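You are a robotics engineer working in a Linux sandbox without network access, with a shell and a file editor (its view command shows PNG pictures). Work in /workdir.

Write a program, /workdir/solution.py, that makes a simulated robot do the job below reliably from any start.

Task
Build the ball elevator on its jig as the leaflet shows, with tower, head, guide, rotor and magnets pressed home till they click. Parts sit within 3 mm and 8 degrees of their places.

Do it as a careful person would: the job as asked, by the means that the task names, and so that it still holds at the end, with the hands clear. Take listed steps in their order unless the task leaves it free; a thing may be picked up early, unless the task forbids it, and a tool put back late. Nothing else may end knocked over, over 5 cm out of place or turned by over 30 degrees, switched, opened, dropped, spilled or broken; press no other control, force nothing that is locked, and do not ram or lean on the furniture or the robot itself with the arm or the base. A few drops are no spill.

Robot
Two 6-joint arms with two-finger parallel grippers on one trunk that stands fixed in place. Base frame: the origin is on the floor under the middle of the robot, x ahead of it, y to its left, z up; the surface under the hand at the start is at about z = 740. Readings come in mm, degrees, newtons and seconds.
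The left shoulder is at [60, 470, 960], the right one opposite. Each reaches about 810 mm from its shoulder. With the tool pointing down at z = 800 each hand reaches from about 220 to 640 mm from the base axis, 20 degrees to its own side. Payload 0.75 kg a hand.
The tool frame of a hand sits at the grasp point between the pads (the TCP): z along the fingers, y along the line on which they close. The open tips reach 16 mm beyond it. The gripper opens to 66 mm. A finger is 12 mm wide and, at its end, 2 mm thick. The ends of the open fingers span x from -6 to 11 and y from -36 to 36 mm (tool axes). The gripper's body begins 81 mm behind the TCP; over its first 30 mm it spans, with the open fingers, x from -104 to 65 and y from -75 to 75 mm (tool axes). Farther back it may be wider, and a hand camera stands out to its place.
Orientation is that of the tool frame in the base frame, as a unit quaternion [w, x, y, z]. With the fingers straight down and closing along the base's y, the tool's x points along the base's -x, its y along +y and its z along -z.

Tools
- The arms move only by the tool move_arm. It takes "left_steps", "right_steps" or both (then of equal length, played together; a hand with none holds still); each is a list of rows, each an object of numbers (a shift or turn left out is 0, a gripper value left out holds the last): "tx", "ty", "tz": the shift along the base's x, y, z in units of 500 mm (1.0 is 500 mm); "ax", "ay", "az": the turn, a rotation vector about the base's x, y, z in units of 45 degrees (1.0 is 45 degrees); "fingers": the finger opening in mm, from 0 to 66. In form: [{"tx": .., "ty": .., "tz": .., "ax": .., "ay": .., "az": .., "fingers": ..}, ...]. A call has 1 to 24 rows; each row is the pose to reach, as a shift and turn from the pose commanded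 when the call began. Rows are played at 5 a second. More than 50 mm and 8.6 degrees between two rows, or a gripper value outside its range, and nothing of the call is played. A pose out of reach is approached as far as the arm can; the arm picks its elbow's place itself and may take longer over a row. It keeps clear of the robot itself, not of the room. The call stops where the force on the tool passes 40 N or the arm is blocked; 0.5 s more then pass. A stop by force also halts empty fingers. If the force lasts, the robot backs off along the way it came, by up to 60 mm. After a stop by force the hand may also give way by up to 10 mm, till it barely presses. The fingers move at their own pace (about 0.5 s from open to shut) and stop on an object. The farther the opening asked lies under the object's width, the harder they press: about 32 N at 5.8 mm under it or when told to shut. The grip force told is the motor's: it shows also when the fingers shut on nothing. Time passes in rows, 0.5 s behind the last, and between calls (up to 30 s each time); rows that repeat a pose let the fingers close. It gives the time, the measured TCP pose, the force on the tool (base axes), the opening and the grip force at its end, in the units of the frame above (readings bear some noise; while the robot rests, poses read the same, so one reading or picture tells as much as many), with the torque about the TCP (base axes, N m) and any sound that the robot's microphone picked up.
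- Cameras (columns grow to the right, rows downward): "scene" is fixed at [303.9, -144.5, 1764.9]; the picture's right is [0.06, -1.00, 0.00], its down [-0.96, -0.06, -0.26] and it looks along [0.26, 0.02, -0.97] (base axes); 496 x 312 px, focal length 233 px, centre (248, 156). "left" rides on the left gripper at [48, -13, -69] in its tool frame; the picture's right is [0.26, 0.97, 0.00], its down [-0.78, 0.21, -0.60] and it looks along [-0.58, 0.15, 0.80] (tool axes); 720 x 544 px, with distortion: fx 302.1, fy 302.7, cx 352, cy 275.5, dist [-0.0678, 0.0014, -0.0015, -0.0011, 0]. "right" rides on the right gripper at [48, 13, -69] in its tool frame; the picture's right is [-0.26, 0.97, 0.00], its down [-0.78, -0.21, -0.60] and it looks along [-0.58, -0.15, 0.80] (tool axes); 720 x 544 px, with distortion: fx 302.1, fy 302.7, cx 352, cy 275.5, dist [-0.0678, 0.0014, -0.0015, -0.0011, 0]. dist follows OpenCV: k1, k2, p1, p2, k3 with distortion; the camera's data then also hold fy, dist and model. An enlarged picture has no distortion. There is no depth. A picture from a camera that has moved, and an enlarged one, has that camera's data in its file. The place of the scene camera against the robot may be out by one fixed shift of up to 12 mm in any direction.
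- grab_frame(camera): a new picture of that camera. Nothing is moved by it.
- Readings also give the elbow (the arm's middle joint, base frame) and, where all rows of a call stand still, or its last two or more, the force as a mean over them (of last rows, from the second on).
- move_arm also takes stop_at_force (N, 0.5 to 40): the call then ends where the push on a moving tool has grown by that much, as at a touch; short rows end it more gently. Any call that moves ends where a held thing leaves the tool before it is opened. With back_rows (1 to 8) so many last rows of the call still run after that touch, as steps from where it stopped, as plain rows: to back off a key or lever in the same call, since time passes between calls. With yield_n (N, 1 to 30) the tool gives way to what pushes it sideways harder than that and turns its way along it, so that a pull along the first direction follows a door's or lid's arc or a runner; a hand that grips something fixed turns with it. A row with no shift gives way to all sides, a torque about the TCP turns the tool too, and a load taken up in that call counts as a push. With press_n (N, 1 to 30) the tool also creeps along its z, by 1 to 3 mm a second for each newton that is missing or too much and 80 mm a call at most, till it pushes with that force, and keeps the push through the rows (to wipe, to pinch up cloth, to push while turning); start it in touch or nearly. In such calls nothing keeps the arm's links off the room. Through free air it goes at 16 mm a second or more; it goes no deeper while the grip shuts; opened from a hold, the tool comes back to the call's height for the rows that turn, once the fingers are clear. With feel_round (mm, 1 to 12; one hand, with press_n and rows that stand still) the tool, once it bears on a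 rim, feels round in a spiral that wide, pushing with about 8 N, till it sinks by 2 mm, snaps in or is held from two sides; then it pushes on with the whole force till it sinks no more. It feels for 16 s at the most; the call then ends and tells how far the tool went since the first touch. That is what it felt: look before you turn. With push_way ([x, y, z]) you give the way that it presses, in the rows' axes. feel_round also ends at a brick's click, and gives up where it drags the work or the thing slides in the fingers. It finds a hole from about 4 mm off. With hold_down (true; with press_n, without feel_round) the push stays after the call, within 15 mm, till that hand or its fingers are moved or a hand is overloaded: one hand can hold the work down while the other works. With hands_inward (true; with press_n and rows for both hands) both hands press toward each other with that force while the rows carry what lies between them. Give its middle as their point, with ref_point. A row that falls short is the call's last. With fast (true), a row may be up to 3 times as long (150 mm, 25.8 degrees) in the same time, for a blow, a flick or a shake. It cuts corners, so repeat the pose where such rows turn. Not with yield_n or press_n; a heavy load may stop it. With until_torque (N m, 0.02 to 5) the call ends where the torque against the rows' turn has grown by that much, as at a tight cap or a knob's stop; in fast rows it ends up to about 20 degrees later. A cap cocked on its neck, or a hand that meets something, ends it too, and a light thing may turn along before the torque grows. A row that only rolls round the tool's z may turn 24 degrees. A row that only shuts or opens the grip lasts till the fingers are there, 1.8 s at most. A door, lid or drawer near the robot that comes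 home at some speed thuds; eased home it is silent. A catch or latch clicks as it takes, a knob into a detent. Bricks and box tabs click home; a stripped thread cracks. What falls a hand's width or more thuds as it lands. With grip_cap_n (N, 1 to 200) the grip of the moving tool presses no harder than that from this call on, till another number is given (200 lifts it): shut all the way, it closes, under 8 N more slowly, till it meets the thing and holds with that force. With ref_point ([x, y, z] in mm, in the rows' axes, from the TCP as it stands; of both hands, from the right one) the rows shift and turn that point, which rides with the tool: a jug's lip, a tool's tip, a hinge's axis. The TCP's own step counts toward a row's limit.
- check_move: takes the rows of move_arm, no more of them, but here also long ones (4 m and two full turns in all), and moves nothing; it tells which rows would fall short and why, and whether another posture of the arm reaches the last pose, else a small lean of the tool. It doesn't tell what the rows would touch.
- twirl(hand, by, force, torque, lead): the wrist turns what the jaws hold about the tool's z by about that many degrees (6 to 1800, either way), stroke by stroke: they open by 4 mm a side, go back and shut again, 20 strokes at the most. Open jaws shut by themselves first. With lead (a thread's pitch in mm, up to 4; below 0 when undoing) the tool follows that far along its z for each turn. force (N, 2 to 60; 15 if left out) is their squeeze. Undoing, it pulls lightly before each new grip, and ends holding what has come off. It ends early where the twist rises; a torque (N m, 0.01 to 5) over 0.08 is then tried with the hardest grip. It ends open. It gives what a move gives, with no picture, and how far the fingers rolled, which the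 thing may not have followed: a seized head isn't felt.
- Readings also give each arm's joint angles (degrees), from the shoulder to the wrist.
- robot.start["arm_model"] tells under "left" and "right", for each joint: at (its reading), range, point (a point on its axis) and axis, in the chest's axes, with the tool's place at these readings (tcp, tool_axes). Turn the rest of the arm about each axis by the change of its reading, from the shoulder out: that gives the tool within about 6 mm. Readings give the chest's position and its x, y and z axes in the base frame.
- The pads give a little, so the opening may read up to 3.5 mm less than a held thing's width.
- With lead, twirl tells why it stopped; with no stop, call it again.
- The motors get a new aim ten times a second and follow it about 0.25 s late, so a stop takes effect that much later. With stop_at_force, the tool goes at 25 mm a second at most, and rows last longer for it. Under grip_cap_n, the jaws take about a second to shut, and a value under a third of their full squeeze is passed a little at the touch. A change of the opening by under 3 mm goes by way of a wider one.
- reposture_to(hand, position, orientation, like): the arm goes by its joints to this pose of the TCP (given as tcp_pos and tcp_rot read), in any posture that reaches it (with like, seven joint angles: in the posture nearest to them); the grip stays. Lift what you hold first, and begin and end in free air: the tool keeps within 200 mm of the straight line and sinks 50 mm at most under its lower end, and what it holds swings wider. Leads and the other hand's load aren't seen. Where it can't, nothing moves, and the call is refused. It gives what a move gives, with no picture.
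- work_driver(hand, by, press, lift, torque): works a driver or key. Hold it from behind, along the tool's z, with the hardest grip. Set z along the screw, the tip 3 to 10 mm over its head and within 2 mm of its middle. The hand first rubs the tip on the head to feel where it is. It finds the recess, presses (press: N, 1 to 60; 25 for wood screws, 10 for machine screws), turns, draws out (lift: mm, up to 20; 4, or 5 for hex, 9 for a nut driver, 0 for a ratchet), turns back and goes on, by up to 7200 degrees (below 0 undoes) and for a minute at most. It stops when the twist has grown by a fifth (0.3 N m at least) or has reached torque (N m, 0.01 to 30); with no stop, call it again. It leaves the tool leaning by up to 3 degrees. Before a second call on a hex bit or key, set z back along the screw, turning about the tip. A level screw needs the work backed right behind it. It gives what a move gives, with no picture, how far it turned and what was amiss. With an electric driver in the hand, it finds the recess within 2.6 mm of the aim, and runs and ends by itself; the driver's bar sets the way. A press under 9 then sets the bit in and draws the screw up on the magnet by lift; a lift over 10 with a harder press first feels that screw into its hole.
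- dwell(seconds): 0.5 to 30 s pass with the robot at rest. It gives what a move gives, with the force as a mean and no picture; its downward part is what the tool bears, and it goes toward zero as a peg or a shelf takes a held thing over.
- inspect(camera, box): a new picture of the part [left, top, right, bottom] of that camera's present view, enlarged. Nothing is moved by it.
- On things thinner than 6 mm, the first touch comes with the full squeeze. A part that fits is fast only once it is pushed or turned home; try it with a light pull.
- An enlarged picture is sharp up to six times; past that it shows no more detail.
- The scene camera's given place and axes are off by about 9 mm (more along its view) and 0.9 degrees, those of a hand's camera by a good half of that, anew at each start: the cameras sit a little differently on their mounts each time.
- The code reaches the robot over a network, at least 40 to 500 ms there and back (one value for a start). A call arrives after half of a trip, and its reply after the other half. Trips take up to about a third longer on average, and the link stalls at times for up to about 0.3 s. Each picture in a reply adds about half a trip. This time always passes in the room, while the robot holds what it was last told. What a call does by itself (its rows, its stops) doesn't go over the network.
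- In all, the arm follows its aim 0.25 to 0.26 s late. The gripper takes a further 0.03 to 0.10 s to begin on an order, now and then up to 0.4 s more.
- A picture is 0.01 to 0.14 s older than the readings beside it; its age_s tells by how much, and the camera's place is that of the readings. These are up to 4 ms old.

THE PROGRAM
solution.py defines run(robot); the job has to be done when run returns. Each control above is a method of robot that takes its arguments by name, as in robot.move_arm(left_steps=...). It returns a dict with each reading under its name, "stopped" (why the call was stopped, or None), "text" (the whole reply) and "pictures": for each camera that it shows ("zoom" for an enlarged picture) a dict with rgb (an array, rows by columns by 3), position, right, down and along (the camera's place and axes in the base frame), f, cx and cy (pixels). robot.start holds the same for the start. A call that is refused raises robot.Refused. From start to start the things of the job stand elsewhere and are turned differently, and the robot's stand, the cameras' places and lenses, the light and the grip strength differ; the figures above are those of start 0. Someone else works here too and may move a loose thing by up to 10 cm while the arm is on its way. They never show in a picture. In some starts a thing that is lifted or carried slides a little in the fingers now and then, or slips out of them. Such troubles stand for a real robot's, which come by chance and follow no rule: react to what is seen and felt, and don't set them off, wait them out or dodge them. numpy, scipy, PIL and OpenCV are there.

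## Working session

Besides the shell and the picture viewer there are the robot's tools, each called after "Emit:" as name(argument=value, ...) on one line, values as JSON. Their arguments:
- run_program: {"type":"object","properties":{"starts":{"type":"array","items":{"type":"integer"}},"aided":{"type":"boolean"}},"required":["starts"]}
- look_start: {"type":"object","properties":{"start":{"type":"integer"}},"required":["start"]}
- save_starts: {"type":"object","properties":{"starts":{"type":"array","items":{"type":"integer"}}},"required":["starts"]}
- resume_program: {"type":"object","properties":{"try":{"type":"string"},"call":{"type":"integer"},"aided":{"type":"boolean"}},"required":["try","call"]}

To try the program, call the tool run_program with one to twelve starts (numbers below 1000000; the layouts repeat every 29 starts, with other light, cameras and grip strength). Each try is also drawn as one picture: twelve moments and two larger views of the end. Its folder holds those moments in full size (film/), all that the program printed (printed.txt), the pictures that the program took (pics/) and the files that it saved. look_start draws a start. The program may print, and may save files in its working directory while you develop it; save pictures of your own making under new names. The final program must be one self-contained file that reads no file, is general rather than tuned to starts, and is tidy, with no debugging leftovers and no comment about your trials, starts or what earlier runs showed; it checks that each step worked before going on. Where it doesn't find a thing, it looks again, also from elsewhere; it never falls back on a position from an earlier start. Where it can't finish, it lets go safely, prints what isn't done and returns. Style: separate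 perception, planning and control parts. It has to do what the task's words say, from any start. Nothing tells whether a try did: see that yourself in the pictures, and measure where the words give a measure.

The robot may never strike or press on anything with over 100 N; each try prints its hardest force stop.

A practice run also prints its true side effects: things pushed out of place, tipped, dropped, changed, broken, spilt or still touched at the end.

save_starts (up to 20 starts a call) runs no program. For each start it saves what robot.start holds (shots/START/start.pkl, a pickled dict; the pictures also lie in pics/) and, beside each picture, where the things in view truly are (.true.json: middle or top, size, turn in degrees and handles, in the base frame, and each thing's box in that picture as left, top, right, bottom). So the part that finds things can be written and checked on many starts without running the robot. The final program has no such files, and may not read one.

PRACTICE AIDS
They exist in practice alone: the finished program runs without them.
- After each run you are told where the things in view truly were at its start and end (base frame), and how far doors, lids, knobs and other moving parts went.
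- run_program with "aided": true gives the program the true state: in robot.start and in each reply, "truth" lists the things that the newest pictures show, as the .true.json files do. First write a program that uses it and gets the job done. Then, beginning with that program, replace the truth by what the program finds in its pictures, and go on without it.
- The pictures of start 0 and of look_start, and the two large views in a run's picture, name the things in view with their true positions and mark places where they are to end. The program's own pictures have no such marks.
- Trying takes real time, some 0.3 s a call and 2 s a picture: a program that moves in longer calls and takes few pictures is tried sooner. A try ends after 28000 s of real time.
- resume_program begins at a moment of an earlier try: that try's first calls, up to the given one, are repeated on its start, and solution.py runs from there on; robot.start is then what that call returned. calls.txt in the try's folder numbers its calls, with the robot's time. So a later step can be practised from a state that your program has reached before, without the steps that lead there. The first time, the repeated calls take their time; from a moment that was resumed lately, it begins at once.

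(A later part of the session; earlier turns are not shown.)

```bash
cd /workdir; wc -l src/*.py; cat src/55_grasps.py
```

```text
    23 src/00_head.py
   276 src/10_geometry.py
    77 src/15_kinematics.py
   146 src/20_shapes.py
   320 src/30_vision.py
   140 src/35_map.py
   473 src/40_finding.py
   217 src/50_space.py
   249 src/55_grasps.py
   100 src/57_site.py
   243 src/60_control.py
   281 src/70_bench.py
   384 src/80_handling.py
   250 src/90_job.py
  3179 total

# ======================================================================================================
# Planning: how to hold the parts
# ======================================================================================================

# Where the pads meet a part: the point between them, the line along which they close, the width, and a cost.
PINCHES = {
    "jig": [((0, 42.2 * side, 14), Y, 25.5, 0) for side in (1, -1)] + [((60.3 * side, 0, 14), X, 29.5, 2) for side in (1, -1)],
    "foot": [((5, 0, 10), Y, 58, 0), ((38.4, 0, 10.5), X, 13.2, 2), ((4, 20, 7), Z, 14, 5), ((4, -20, 7), Z, 14, 5)],
    "tower": [((0, 0, 36), Y, 42, 0), ((0, 0, 50), Y, 42, 0.3), ((0, 15, 36), X, 29, 1.5), ((0, -15, 36), X, 29, 1.5)],
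    "cover": [((4.7, 0, 28.7), Y, 25.9, 0), ((4.7, 0, 28.7), X, 9.4, 0), ((2, 0, 17), Z, 34, 5)],
    "motor": [((5, 0, 4), Y, 16, 0), ((4, 0, 1), Y, 16, 0.2), ((21, 0, 0), Y, 20, 3), ((19, 0, 0), Z, 16, 3),
              ((11.5, 0, 0), X, 43.6, 6)],
    "head": [((-3, 4, 51.5), Y, 40.15, 0), ((-3.2, 8, 50.5), X, 36.5, 0.8), ((0, 0, 6), Y, 42, 3)],
    "guide": [((-1, -0.8, 9.6), Y, 13.3, 0), ((-20, -5.5, 6.6), Z, 13.2, 2), ((-24.2, -13.3, 6.6), Z, 13.2, 2.5),
              ((-24.6, -14.5, 6.6), heading(-24), 8.4, 4), ((-10.6, -10.5, 6.6), heading(38), 52.5, 7)],
    "rotor": [((0, 0, 17), heading(angle), 15.7, 0) for angle in (0, 30)] + [((24, 0, 4.8), Y, 9.7, 4)],
    "magnet": [((0, 0, 13.4), Y, 10, 0), ((0, 0, 7.5), Z, 15, 4)],
}
POKES = {"guide": (-1, -0.5, 13.2), "magnet": (0, 0, 15)}   # where the tips of the shut fingers press a small part home
POKE_GAP = 2.5
ONLY_TO_CARRY = 3   # a pinch that costs so much isn't used to put the part in
STAND_OFF = 45.0
Grasps = namedtuple("Grasps", "tools widths costs")   # the tool poses are in the part's frame


@lru_cache(maxsize=None)
def same_ways(kind):
    """The turns of a part that make no difference to the elevator."""
    if kind == "magnet":
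        return np.array([twin @ turn(Z * angle) for twin in twins(kind) for angle in range(0, 360, 15)])
    return np.array(twins(kind)[:1 if kind == "motor" else None])


@lru_cache(maxsize=None)
def grasps(kind, poking=False):
    """The ways to hold a part, or to stand ready to poke it."""
    found, pinches, pads = [], PINCHES[kind], [PAD]
    if poking:
        pinches, pads = [(POKES[kind] + POKE_GAP * Z, line, 0, 0) for line in (Y, X)], FINGER_END[[0, 7]] * (1, 0, 1)
    for (point, line, width, cost), pad in itertools.product(pinches, pads):
        balls = hand_balls(None, width + 1.5)
        balls = np.vstack([balls - (0, 0, back, 0) for back in (0, 8, 16, 30)])
        for angle, side in itertools.product(range(0, 360, 10), (1, -1)[:1 if kind == "magnet" else 2]):
            tool = pose(point, axes_from(X if line[2] else -Z, side * line)) @ turn(Y * angle) @ pose(-pad)
            if (SHAPES[kind].distance(apply(tool, balls[:, :3])) > balls[:, 3] + 0.9 * POKE_GAP * poking).all():
                found.append((tool, width, cost))
    return Grasps(*(np.array(column) for column in zip(*found)))


def reach_costs(limb, tools, out):
    """What it costs the joints to come to each tool pose along its z, and to leave it this way; and the postures."""
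    stations = np.stack([tools, tools @ shift(z=-12), tools @ shift(z=-STAND_OFF), pose(out * 12) @ tools,
                         pose(out * 35) @ tools], -3)
    postures = limb.posture(stations)
    room = limb.room(postures).min(-1)
    smooth = np.ptp(postures, axis=-2).max(-1) < 40
    return np.where(smooth & (room > 0), 6 / (np.abs(room) + 4), np.inf), postures


def hold_costs(limb, kind, holds, T, out, space=None, least=0.2):
    """For each grasp of a part at pose T its cost, and the turn of the part that suits it best.

    The hand keeps the least clearance from the space; without one, only from the level on which the part lies.
    """
    tools, widths = T @ same_ways(kind)[:, None] @ holds.tools, holds.widths
    costs = np.full(tools.shape[:2], np.inf)
    for width in np.unique(widths):
        balls = hand_balls(limb, min(width + 6, WIDE_OPEN))
        level = TABLE if space else apply(T, SHAPES[kind].corners)[:, 2].min()
        height = (tools[..., 2, :3] @ balls[:, :3].T - 1.3 * balls[:, 3]).min(-1) + tools[..., 2, 3] - level
        chosen = (height > 1) & (widths == width)
        reach, postures = reach_costs(limb, tools[chosen], out)
        clearance, good = np.minimum(height[chosen], 8), np.isfinite(reach)
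        if space and good.any():
            clearance[good] = space.clearance(limb, postures[good].reshape(-1, 6), balls, 8).reshape(good.sum(), -1).min(1)
        costs[chosen] = reach + np.where(clearance > least, 3 / (np.abs(clearance - least) + 0.9), np.inf)
    costs += 0.5 * (1 + tools[..., 2, 2]) + 0.5 * (1 + tools[..., :3, 2] @ out)
    return costs.min(0), same_ways(kind)[costs.argmin(0)]


def widest_opening(limb, tool, width, space):
    """The opening with which to come to a grasp, or leave it."""
    postures = limb.posture(np.array([tool @ shift(z=-back) for back in (0, 6, 14, 30)]))
    openings = np.minimum(width + np.array([18, 13, 9, 6]), WIDE_OPEN)
    clearances = np.array([space.clearance(limb, postures, hand_balls(limb, opening), 3).min() for opening in openings])
    return openings[np.argmax(clearances > clearances.max() - 0.3)]


@lru_cache(maxsize=None)
def steady_rests(kind):
    """The ways of lying in which a part can be set down, each with a cost."""
    if kind == "magnet":
        return list(zip(rests(kind), (0, 5)))
    found = []
    for rest in rests(kind)[:1 if kind == "motor" else None]:
        corners, middle = apply(rest, SHAPES[kind].corners), apply(rest, SHAPES[kind].middle)
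        sides = ConvexHull(corners[corners[:, 2] < 0.3, :2]).equations
        tipping = np.arctan2(-(sides[:, :2] @ middle[:2] + sides[:, 2]).max(), middle[2]) / RAD
        if tipping > 7:
            found.append((rest, 20 / tipping))
    return sorted(found, key=lambda item: item[1] - item[0][2, 2])[:6]


def free_spots(things, radius, wishes):
    """For each wished place the nearest one where a part of this size has room on the table or a tray."""
    table = next(thing for thing in things if thing.kind == "table")
    spots = np.array([(x, y, 0.0) for x in range(240, 600, 15) for y in range(-420, 421, 15)])
    spots = spots[apply(inverse(table.T), spots)[:, 0] > radius - 375]
    spots[:, 2] = [level_at(spot, things) for spot in spots]
    room = np.full(len(spots), 60.0)
    for thing in things:
        for T, half in BULK[thing.kind]["tray" in thing.kind:]:
            room = np.minimum(room, box_distance(spots + 5 * Z, thing.T @ T, half) - radius - 15 * (thing.kind in PINCHES))
    penalty = np.where(room > 4, 1500 / (np.abs(room) + 5), np.inf)
    return np.unique([spots[np.argmin(norm(spots[:, :2] - wish, axis=1) + penalty)] for wish in wishes], axis=0)


class Route:
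    """The cheapest way for a part to its seat: in one hold, or set down and taken anew once or twice.

    Without a seat, the part is only put aside.
    """

    DETOUR = 6.0
    SWAY = 2.5   # how far aside a hand may stray at the seat
    WISHES = [(280, 0), (430, 0), (370, 220), (370, -220)]

    def __init__(self, limbs, part, things, host=None, seat=None, fees=(0, 0), reserved=()):
        """The fees are for putting the part in with each limb; it isn't set down where the reserved things are to go."""
        self.limbs, self.part, self.kind, self.holds = limbs, part, part.kind, grasps(part.kind)
        others = [thing for thing in things if thing is not part]
        self.space, self.things, self.stops = Space(others), others + list(reserved), None
        self.host, self.seat, self.at_seat, self.seat_fees = host, None, np.zeros((2, len(self.holds.costs))), fees
        if host is not None:
            self.seat = host.T @ seat
            swayed = [Thing(host.kind, pose(self.seat[:3, :3] @ sway) @ host.T) for sway in self.SWAY * heading(range(0, 360, 90))]
            self.seat_space = Space(others + swayed)
            self.at_seat = np.array([self.seat_costs(limb, self.holds)[0] + fee for limb, fee in zip(limbs, fees)])
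            self.at_seat += np.where(self.holds.costs < ONLY_TO_CARRY, self.holds.costs / 2, np.inf)

    def seat_costs(self, limb, holds, least=0.2):
        return hold_costs(limb, self.kind, holds, self.seat, self.seat[:3, 2], self.seat_space, least)

    def lying_costs(self, T, space):
        return np.array([hold_costs(limb, self.kind, self.holds, T, Z, space)[0] for limb in self.limbs]) + self.holds.costs / 2

    def taking_costs(self):
        return self.lying_costs(self.part.T, self.space)

    def lay_out_stops(self):
        shape = SHAPES[self.kind]
        period = {"rotor": 120, "magnet": 180}.get(self.kind, 360)
        self.stops, self.fees = zip(*[(pose(spot) @ turn(Z * yaw) @ rest, self.DETOUR + fee)
                                      for spot in free_spots(self.things, 0.85 * shape.radius, self.WISHES)
                                      for rest, fee in steady_rests(self.kind)
                                      for yaw in range(0, 30 if self.kind == "magnet" and not fee else period, 30)])
        self.at_stops, self.checked = np.array([self.lying_costs(T, None) for T in self.stops]), set()

    def best_stop(self, arrival):
        """The cost and index of the best stop, by a function that gives the cost of getting the part to each."""
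        if self.stops is None:
            self.lay_out_stops()
        while True:
            onward = (self.at_stops + self.at_seat).min((1, 2)) + self.fees
            by_another = (self.at_stops + onward[:, None, None]).min(0)
            totals = arrival() + np.minimum(onward, (self.at_stops + by_another).min((1, 2)) + self.fees)
            best = totals.argmin()
            if best in self.checked:
                return totals[best], best
            self.at_stops[best] = self.lying_costs(self.stops[best], self.space)
            self.checked.add(best)

    def first_hold(self, shunned):
        """Which limb takes the part, by which grasp, and with which turn of the part; or None."""
        taking = self.taking_costs() + shunned
        totals = taking + (np.inf if self.seat is None else self.at_seat)
        if totals.min() > taking.min() + self.at_seat.min() + self.DETOUR + 1:
            cost, stop = self.best_stop(lambda: (self.at_stops + taking).min((1, 2)))
            if cost < totals.min():
                totals = self.at_stops[stop] + taking
        if np.isinf(totals.min()):
            return None
        side, index = np.unravel_index(totals.argmin(), totals.shape)
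        log("   route", self.kind, totals.min(), taking[side, index], self.at_seat[side, index], "best", taking.min(1), self.at_seat.min(1))
        return side, index, hold_costs(self.limbs[side], self.kind, self.holds, self.part.T, Z, self.space)[1][index]

    def goal(self, limb, in_hand, width, may_fit):
        """The pose to which to bring the part as it is held, and whether that is its seat."""
        hold = Grasps(inverse(in_hand)[None], np.array([width]), np.zeros(1))
        if may_fit and self.seat is not None:
            (direct,), (twist,) = self.seat_costs(limb, hold, -0.6)
            if direct + self.seat_fees[self.limbs.index(limb)] < self.at_seat.min() + self.DETOUR + 2:
                return self.seat @ twist, True
        if self.stops is None:
            self.lay_out_stops()
        arrivals = [hold_costs(limb, self.kind, hold, T, Z, self.space) for T in self.stops]
        cost, stop = self.best_stop(lambda: np.concatenate([costs for costs, _ in arrivals]))
        if np.isinf(cost):
            raise Setback("nowhere to take the %s as it is held" % self.kind)
        return self.stops[stop] @ arrivals[stop][1][0], False


def approach(kind, height):
    """A part's pose against its seat as it comes in; motor and head come from the front a little, to miss the cover."""
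    ahead = np.interp(height - JOINS[kind].depth, (-1.3, 2.5, 6, 27), (0, 0.95, 4.5, 7)) * (kind in ("motor", "head"))
    return shift(-ahead, 0, height)


class Hole:
    """Where a join's hole is likely to be, against where it is seen."""

    SPOTS = np.array(list(itertools.product(np.linspace(-2.2, 2.2, 23), repeat=2)))

    def __init__(self, join):
        self.leeway, self.force = np.array(join.leeway), join.force
        self.belief, self.tried = (1 + np.sum(self.SPOTS ** 2, axis=1) / 0.8) ** -2, None

    def chances(self, spot):
        return np.exp(-np.sum(((self.SPOTS - spot) / self.leeway) ** 4, axis=1))

    def likeliest(self):
        return max(self.SPOTS, key=lambda spot: self.belief @ self.chances(spot))

    def missed(self):
        if self.tried is not None:
            self.belief, self.tried = self.belief * (1 - 0.7 * self.chances(self.tried)), None


def rake_stroke(limbs, part, things, length=55):
    """A stroke with the fingertips that draws a part to a handier place: the limb, the opening and the tool poses; or None."""
    space, own = Space([thing for thing in things if thing is not part]), Space([part])
    skin, middle = apply(part.T, part.shape.skin), apply(part.T, part.shape.middle)
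    options = []
    for side, azimuth, lean, roll in itertools.product((0, 1), range(0, 360, 30), (0, 25, 40, 52), (1, -1)):
        limb, way = limbs[side], heading(azimuth)
        opening = 0.35 * np.ptp(skin @ np.cross(Z, way))
        balls = hand_balls(limb, opening)
        tool = pose(np.r_[middle[:2], skin[:, 2].min() + 4 + lean / 15], axes_from(heading(azimuth + 180, lean - 90), roll * np.cross(Z, way)))
        starts = np.array([pose(-way * back) @ tool @ pose(-PAD) for back in range(110, 0, -3)])
        start = starts[max(0, np.argmax(own.gaps(placed(balls, starts), 2).min(1) < 1) - 3)]
        tools = np.array([pose(way * along + Z * up) @ start for along, up in
                          ((-8, 45), (0, 0), (length / 2, 0), (length + 8, 0), (length - 4, 6), (length - 12, 45))])
        postures = limb.posture(tools)
        if limb.room(postures).min() > 0 and space.clearance(limb, postures, balls, 2).min() > 1:
            rooms = [space.gaps(np.pad(skin + way * along + Z, ((0, 0), (0, 1))), 25, False).min() for along in range(11, length + 1, 11)]
            reach = min(norm((middle + way * length - each.shoulder)[:2]) for each in limbs)
            options.append((abs(reach - 450) / 25 - rooms[-1] / 10 + 5 * np.sum(np.less(rooms, 0)) + lean / 60, side, opening, tools))
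    return min(options, key=first)[1:] if options else None
```

```bash
cd /workdir; cat src/80_handling.py
```

```text
# ======================================================================================================
# Control: taking parts, setting them down and putting them in
# ======================================================================================================

class Fitter(Bench):
    """The bench with the skills of handling parts."""

    HOLD_DOWN = 4 * -Z   # the push (N) of a hand that steadies the elevator

    def glance(self, arm, part, T):
        """The pose of a part as this hand's camera sees it from close by; it is expected near pose T."""
        if part in self.built:
            twist = inverse(part.T) @ arm.bias @ T
            self.line_up(arm, apply(arm.tool, PAD), 45)
            return inverse(arm.bias) @ part.T @ twist
        view = self.rig.look(arm, apply(T, part.shape.centre), part.shape.radius + 12)
        score, seen = find_near(view, part.kind, T, self.near(part))
        log("   glance", part.kind, score, apply(seen - T, part.shape.centre), gap(T, seen)[1])
        keep("glance", view, Thing(part.kind, seen))
        if score < SURE[part.kind] - 0.1:
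            self.withdraw(arm)
            raise Missed("the %s isn't where it was" % part.kind)
        return seen

    def seize(self, arm, part, twist, grasp, width):
        """Shuts the fingers on a part, turned by the twist, with the tool at the grasp in its frame.

        Gives the part's pose in the tool frame just before they shut.
        """
        rig, T, arm.bias = self.rig, part.T @ twist, np.eye(4)
        opening = widest_opening(arm.limb, T @ grasp, width, self.space(arm, [part], other=False))
        rig.grip(arm, opening)
        self.go(arm, arm.limb.posture(T @ grasp @ shift(z=-STAND_OFF)))
        for back in (14, 0):
            T = self.glance(arm, part, T)
            tool = T @ grasp @ shift(z=-back)
            rig.slide(arm, tool @ shift(z=-3), free=back > 0)
            rig.settle(arm, tool, unit(tool[:3, 2] - Z), np.array([1.2, 1, 1.3, 1.5, 1.5, 1.5]) + back / 20, pose(PAD), 3)
        if part is self.jig:
            self.feed(arm, shift(z=-2) @ T @ grasp, -Z, PAD, 2)
        rig.relax(arm)
        in_hand, arm.clasped = inverse(arm.tool) @ T, part
        rig.grip(arm, 0)
        log("   gripped", part.kind, arm.opening, width, difference(inverse(in_hand), grasp))
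        if not -4 < arm.opening - width < 2:
            self.let_go(arm, width)
            raise Missed("the fingers missed the %s" % part.kind)
        return in_hand

    def pick(self, arm, part, twist, grasp, width):
        """Takes a loose part and lifts it, and tells whether it did. A part that has been moved is found anew instead."""
        try:
            in_hand = self.seize(arm, part, twist, grasp, width)
        except Missed:
            log("MISSED", part.kind)
            self.find_again(part)
            return False
        self.map.drop(part)
        x, _, z, _, angle, _ = difference(pose(PAD), in_hand @ grasp @ pose(PAD))
        arm.held, arm.clasped = part, None
        arm.in_hand = shift(x, 0, z) @ turn_about(PAD, Y * angle) @ inverse(grasp)
        self.rig.slide(arm, shift(z=35) @ arm.tool, 40)
        self.check_hold(arm)
        return True

    def check_hold(self, arm):
        """Looks how the part lies in the fingers."""
        part = arm.held
        view = self.rig.look(arm, apply(arm.tool @ arm.in_hand, part.shape.centre), part.shape.radius + 6)
        in_hand = find_in_hand(view, part.kind, arm.in_hand, [Thing(each.kind, inverse(arm.bias) @ each.T) for each in self.built])
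        if in_hand is not arm.in_hand: log("   hold", part.kind, arm.opening, difference(pose(PAD), in_hand @ inverse(arm.in_hand) @ pose(PAD)).round(1))
        keep("hold", view, Thing(part.kind, arm.tool @ in_hand))
        if arm.opening < 2:
            raise Setback("the %s has left the fingers" % part.kind)
        arm.in_hand = in_hand

    def withdraw(self, arm, by=STAND_OFF):
        self.rig.slide(arm, arm.tool @ shift(z=-by))

    def let_go(self, arm, width=0):
        part, arm.held, arm.clasped = arm.held or arm.clasped, None, None
        self.rig.relax(arm)
        if arm.opening > 1:
            space = self.space(arm, [part], other=False)
            self.rig.grip(arm, widest_opening(arm.limb, arm.bias @ arm.tool, max(width, arm.opening), space))
        self.withdraw(arm)

    def set_down(self, arm, goal):
        """Lays the held part down at this pose, and looks how it has come to lie."""
        part, tool, arm.bias = arm.held, goal @ inverse(arm.in_hand), np.eye(4)
        self.go(arm, arm.limb.posture(shift(z=35) @ tool))
        self.check_hold(arm)
        tool = goal @ inverse(arm.in_hand)
        self.rig.slide(arm, shift(z=5) @ tool)
        self.feed(arm, shift(z=-5) @ tool, -Z, apply(arm.in_hand, part.shape.centre), 2)
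        part.local = arm.tool @ arm.in_hand
        self.let_go(arm)
        self.find_again(part)

    def rake(self, part, side, opening, tools):
        """Draws a part to a handier place by a stroke of the fingertips through these tool poses."""
        arm = self.arms[side]
        log("RAKE", part.kind, tools[1][:3, 3], tools[3][:3, 3])
        self.go(arm, arm.limb.posture(tools[0]), opening)
        self.rig.slide(arm, shift(z=6) @ tools[1])
        self.rig.settle(arm, tools[1], -Z, 3, pose(PAD), 3)
        for tool in tools[2:]:
            self.rig.slide(arm, tool, 35)
        part.local = pose(0.8 * (tools[3] - tools[1])[:3, 3]) @ part.T
        self.lose(part)

    def slide_jig(self, path):
        """Takes the jig by its wall and slides it along these poses, as far as one hold allows."""
        side, index, count = jig_hold(self.limbs, path, Space(self.lying[1:]))
        arm, holds = self.arms[side], grasps("jig")
        log("SLIDE JIG", arm.hand, path[count - 1][:2, 3], turn_of(path[count - 1])[2], count)
        in_hand = self.seize(arm, self.jig, np.eye(4), holds.tools[index], holds.widths[index])
        with suppress(Setback):
            self.rig.haul(arm, path[2:count:2] @ inverse(path[0]) @ arm.tool)
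        self.jig.local = arm.tool @ in_hand
        self.let_go(arm)
        self.locate_jig()

    def post_observer(self, arm, point):
        """Brings the other hand's camera to where it sees this point from the side; tells whether it could."""
        observer = self.rig.other(arm)
        directions = heading(np.arange(0, 360, 15), np.array([[12], [25], [40], [55]])).reshape(-1, 3)
        postures, directions = lookouts(observer.limb, point, directions, (150, 200, 260, 330))
        eyes = apply_each(observer.limb.tool(postures), observer.limb.mount[:3, 3])
        own = unit(arm.limb.camera(arm.reading)[:3, 3] - point)
        costs = 3 * (directions @ own) ** 2 + norm(eyes - point, axis=1) / 150 + 0.3 * effort(postures, observer.q)
        screens = [Body(arm.tool, finger_shape(round(arm.opening))), Body(arm.tool, HAND_BODY)] + self.built
        spots = apply(arm.tool @ arm.in_hand, arm.held.shape.skin)
        costs += 4 * hidden_shares(spots[np.argsort(norm(spots - point, axis=1))[:24]], directions, screens)
        index = first_clear(observer.limb, postures, costs, observer.balls(), self.space(observer), 38)
        if index is not None:
            stations = find_path(observer.limb, observer.q, postures[index], observer.balls(), self.space(observer), self.margin)
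            if stations is not None:
                self.rig.follow(observer, joined(stations, 10))
                return True
        return False

    def best_hold(self, arm, part, other):
        """The cost, twist, grasp and width of this arm's best hold on a part of the elevator; a small one is only poked."""
        holds = grasps(part.kind, part.kind in POKES)
        costs, twists = hold_costs(arm.limb, part.kind, holds, part.T, part.T[:3, 2] * (part.kind in POKES), self.space(arm, [part], other))
        costs += np.where(holds.costs < ONLY_TO_CARRY, holds.costs / 2, np.inf)
        best = costs.argmin()
        return costs[best], twists[best], holds.tools[best], holds.widths[best]

    def steadying_hold(self, arm, other):
        """The cost, part, twist, grasp and width with which this arm best steadies the elevator: by the tower if it can."""
        options = []
        for part in self.built:
            if part.kind in ("tower", "head"):
                cost, *hold = self.best_hold(arm, part, other)
                options.append((cost + 6 * (part.kind == "head"), part, *hold))
        return min(options, key=first)

    def fees(self, kind):
        """What it costs the other hand when each arm presses in a part of this kind."""
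        return [self.steadying_hold(self.rig.other(arm), False)[0] if kind in LEVEL else 0 for arm in self.arms]

    def steady(self, holder):
        cost, *hold = self.steadying_hold(holder, True)
        log("STEADY", hold[0].kind, cost, hold[2][:3, 2], apply(hold[2], PAD))
        if np.isinf(cost):
            raise Setback("the elevator can't be held")
        self.seize(holder, *hold)
        self.rig.relax(holder)

    def line_up(self, arm, point, radius, observed=False):
        """Measures the elevator round this point, and how far this arm's reckoning is off the map.

        If the other hand's camera observes, the held part is measured with it.
        """
        built, tool = self.built, Body(arm.bias @ arm.tool)
        views = [self.rig.look(arm, point, each) for each in (90, radius)]
        for view in views:
            view.camera.local, view.camera.on = arm.limb.mount, tool
        held = [Thing(arm.held.kind, arm.in_hand, tool)] if arm.held else []
        bodies, before = built + held, [part.local for part in built]
        free, pairs = [tool] + built[1:], list(itertools.product(views, in_sight(built)))
        ties = [Tie(tool, (1.5, 0.4), axes=pose(PAD))] + seat_ties(built[1:]) + [Tie(part, (1.5, 1.2), part.on) for part in built[1:]]
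        if observed:
            view = self.rig.look(self.rig.other(arm), point, max(45, 1.5 * radius))
            view.screens[1:] = [Body(np.eye(4), screen.shape, tool) for screen in view.screens[1:]]
            free += [view.camera] + held
            ties.append(camera_tie(view, point))
            pairs += [(view, body) for body in in_sight(built) + held if len(trace := Trace(view, body, bodies)) > 0.15 * trace.whole]
        measured = held * observed
        fit(pairs, free, ties + [depth_tie(part, tool, views[0].eye) for part in measured], (4, 3, 2), bodies, 120)
        pairs += itertools.product(views, measured)
        traces, _ = fit(pairs, free, ties + [hold_tie(part, tool, 0.5) for part in measured], (1.2, 0.7, 0.5), bodies, 120)
        support = mean_support(trace for trace in traces if trace.body in built and trace.view.limb is arm.limb)
        views += [view] * observed  # debug
        log("   line up", support, (apply(tool.T, PAD) - apply(arm.tool, PAD)).round(1), *[difference(arm.in_hand, part.local).round(1) for part in measured],
            " ".join("%s%d=%d" % (t.body.kind[:2], views.index(t.view), 100 * t.support()) for t in traces if len(t) > 20 and (t.body not in built or t.support() < .4)))
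        for view in views: keep("line", view, *bodies)
        if support < 0.45:
            for part, T in zip(built, before):
                part.local = T
            raise Setback("the elevator isn't where it was")
        arm.bias = tool.T @ inverse(arm.tool)
        for part in measured:
            arm.in_hand = part.local

    def enter(self, arm, mouth, nose, way, hole):
        """Takes the nose (a frame riding on the tool) into a hole whose mouth it should meet with the tool at this pose.

        Where it lands on the rim instead, it is lifted and tried where the hole is then likeliest to be.
        """
        def landing():
            return difference(mouth @ nose, arm.tool @ nose)[:3]

        def over():
            log("   try e", str(landing().round(1).tolist()).replace(" ", "").replace("0.", ".")[1:-1])
            *hole.tried, height = landing()
            return height < -1.5 or rig.sounds > sounds

        rig, sounds = self.rig, self.rig.sounds
        for _ in range(3):
            target = mouth @ nose @ shift(*hole.likeliest()) @ inverse(nose)
            rig.settle(arm, pose(-2.5 * way) @ target, way, np.r_[0.6 * hole.leeway + 0.1, 2, 1.5, 1.5, 1.5], nose, 5)
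            to_go = ((target - arm.tool) @ nose)[:3, 3]
            if norm(to_go - 2.5 * way) > 2.2:
                break
            rig.nudge(arm, to_go + way)
            if over():
                return
            rig.nudge(arm, 1.5 * way)
            before = np.inf
            for force in np.arange(2, hole.force + 1, 2.5):
                if over():
                    return
                if force > 0.6 * hole.force + 0.5 and landing()[2] > before - 0.2:
                    break
                before = landing()[2]
                rig.ease({arm: arm.bearing_aim(pose(2 * way) @ arm.tool, way, force * way, (arm.tool @ nose)[:3, 3])})
            if over():
                return
            hole.missed()
        rig.relax(arm)

    def feed(self, arm, goal, way, nose, most):
        """Pushes the nose (tool frame) this way till a catch is heard, or it passes the goal or withstands so many N.

        The tool isn't turned meanwhile, since a turn would carry it aside. A hand that steadies the elevator pushes back.
        Tells whether a catch took under the push.
        """
        rig, holder, snaps, pops = self.rig, self.rig.other(arm), self.rig.snaps, self.rig.pops
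        goal = pose(apply(goal, nose) - apply(arm.tool, nose)) @ arm.tool
        steadied = holder.clasped is not None
        stand, force, counter, trim = holder.tool, 0.0, 0.0, np.zeros(3)
        lever = steadied * (apply(goal, nose)[2] - TABLE - 9) / (apply(stand, PAD)[2] - TABLE - 9)
        short = (apply(goal, nose) - apply(arm.tool, nose)) @ way
        for _ in range(40):
            ahead = (apply(arm.tool, nose) - apply(goal, nose)) @ way + (1.5 if short < 9 else 3)
            aims = {arm: arm.bearing_aim(pose(way * ahead + trim) @ goal, way, force * way, apply(arm.tool, nose))}
            if steadied:
                aims[holder] = holder.bearing_aim(stand, 0 * way, self.HOLD_DOWN - (lever * force + counter) * way, apply(stand, PAD))
            rig.ease(aims, 1 + steadied)
            given = (apply(holder.tool, PAD) - apply(stand, PAD)) @ way
            aside = np.cross(way, np.cross(apply(goal, nose) - apply(arm.tool, nose), way))
            trim = np.clip(trim + 0.6 * unit(aside) * max(norm(aside) - 0.6, 0), -2.5, 2.5)
            counter = np.clip(counter + 0.6 * given, -3, 5)
            before, short = short, (apply(goal, nose) - apply(arm.tool, nose)) @ way + lever * given
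            log("   try", "%.0fN" % force, "%.1f/%.1f%s" % (short, norm(aside), "/%.1f" % given if steadied else ""))
            if rig.sounds > snaps + pops or short < -4 or norm(aside) > 4 or force >= most and before - short < 0.3:
                break
            force = np.clip(force + (2 + force / 5 if before - short < 0.5 else -1.0 * (before - short > 2)), 0, most)
        took = rig.snaps > snaps
        aims = {each: each.resting_aim(each.q) for each in aims}
        if steadied and short < -1.5 and not took:
            aims[arm] = arm.bearing_aim(pose((short + 0.7) * way) @ arm.tool, -way, 0 * way, apply(arm.tool, nose))
        rig.ease(aims, 6 if rig.pops > pops else 1)
        return took

    def insert(self, arm, host, seat):
        """Puts the held part into its seat on the host and lets go of it. If it won't go in, it is drawn back.

        A magnet is only let go once it has clicked, since it would drop out of its ring.
        """
        rig, part, join = self.rig, arm.held, JOINS[arm.held.kind]
        hole, inside, magnet = Hole(join), join.depth - 1.3, part.kind == "magnet"
        pushes, clicked = 0, False

        def tool_at(height):
            return inverse(arm.bias) @ host.T @ seat @ approach(part.kind, height) @ inverse(arm.in_hand)

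        def height():
            return apply(inverse(host.T @ seat) @ arm.bias @ arm.tool @ arm.in_hand, join.nose)[2] - join.nose[2]

        def measure(observed, hold=True):
            if hold:
                self.check_hold(arm)
            self.line_up(arm, apply(arm.tool @ arm.in_hand, join.nose), 0.6 * part.shape.radius + 16, observed)

        def stays():
            near = height() < min(4, join.depth - 2) and gap(arm.tool @ arm.in_hand, tool_at(0) @ arm.in_hand)[0] < 8
            return near and (clicked or not magnet)

        arm.bias = np.eye(4)
        self.go(arm, arm.limb.posture(tool_at(35)))
        try:
            measure(False)
            rig.slide(arm, tool_at(join.depth + 8))
            observed = self.post_observer(arm, apply(host.T @ seat @ shift(z=join.depth + 4), join.nose))
            measure(observed)
            if part.kind in LEVEL:
                self.steady(rig.other(arm))
                measure(observed := False, not magnet)
            for _ in range(8):
                sounds, catches, clicked = rig.sounds, rig.catches, False
                if height() > inside:
                    way = unit((tool_at(join.depth) - tool_at(join.depth + 2))[:3, 3])
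                    self.enter(arm, tool_at(join.depth), arm.in_hand @ pose(join.nose), way, hole)
                if height() < inside and rig.sounds == sounds:
                    lead = apply(arm.in_hand, 13 * Z if magnet else join.nose)
                    clicked = self.feed(arm, tool_at(0), -(tool_at(0) @ arm.in_hand)[:3, 2], lead, join.force * (1 if magnet else 1.3 ** pushes))
                clicked = rig.catches > catches or clicked and magnet
                if height() < inside and not (clicked and stays()):
                    measure(observed, not magnet)
                log("FED", part.kind, difference(host.T @ seat @ pose(join.nose), arm.bias @ arm.tool @ arm.in_hand @ pose(join.nose)).round(1), rig.snaps, rig.pops)
                if stays() and (clicked or height() < 1.5 and (pushes == 2 or not join.clicks)):
                    return
                if -3 < height() < (2.5 if part.kind in LEVEL else inside) and pushes < 2 - magnet:
                    pushes += 1
                    continue
                if height() > inside - 2:
                    hole.missed()
                rig.slide(arm, pose((tool_at(join.depth + 5) - tool_at(height()))[:3, 3]) @ arm.tool, free=False)
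                measure(observed)
                if gap(arm.tool, tool_at(0))[1] > 15:
                    raise Setback("the %s has turned in the fingers" % part.kind)
                rig.slide(arm, tool_at(join.depth + 5))
                pushes = 0
            raise Setback("the %s didn't go in" % part.kind)
        finally:
            if stays():
                part.local, part.seat, part.on = seat if magnet else inverse(host.T) @ arm.bias @ arm.tool @ arm.in_hand, seat, host
                self.let_go(arm)
            else:
                for out in (join.depth + 2, 35):
                    if height() < out:
                        rig.slide(arm, pose((tool_at(out) - tool_at(height()))[:3, 3]) @ arm.tool, free=False)
            if rig.other(arm).clasped:
                self.let_go(rig.other(arm))

    def press(self, part):
        """Presses a part of the elevator home once more; tells whether it could be reached.

        The foot, which only lies in its pocket, is lifted and set in anew.
        """
        join = JOINS[part.kind]
        handle = next((thing for thing in self.built if part.kind == "foot" and thing.on is part), part)
        holds = [self.best_hold(arm, handle, False) for arm in self.arms]
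        costs = np.add([hold[0] for hold in holds], self.fees(part.kind))
        arm = self.arms[costs.argmin()]
        log("PRESS", part.kind, costs)
        if np.isinf(costs.min()):
            return False
        if part.kind in LEVEL:
            self.steady(self.rig.other(arm))
        self.seize(arm, handle, *holds[costs.argmin()][1:])
        in_hand = inverse(arm.bias @ arm.tool) @ part.T
        goal = inverse(arm.bias) @ part.on.T @ part.seat @ inverse(in_hand)
        way, to_go = -(goal @ in_hand)[:3, 2], apply(goal, PAD) - apply(arm.tool, PAD)
        if part.kind == "foot":
            for tool in (shift(z=7) @ arm.tool, shift(z=12) @ goal):
                self.rig.slide(arm, tool, 25, free=False)
            self.enter(arm, shift(z=join.depth) @ goal, in_hand, way, Hole(join))
        elif part.kind in POKES:
            goal = pose(way * (POKE_GAP + to_go @ way)) @ arm.tool
        elif norm(np.cross(way, to_go)) > 1.5:
            self.rig.slide(arm, pose(-way * max(0, to_go @ way)) @ goal, 15, free=False)
        self.feed(arm, goal, way, PAD, join.force + 1.5 * (part.kind not in LEVEL))
        part.local = part.seat if part.kind in POKES else inverse(part.on.T) @ arm.bias @ arm.tool @ in_hand
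        for each in (arm, self.rig.other(arm)):
            if each.clasped:
                self.let_go(each)
        return True
```

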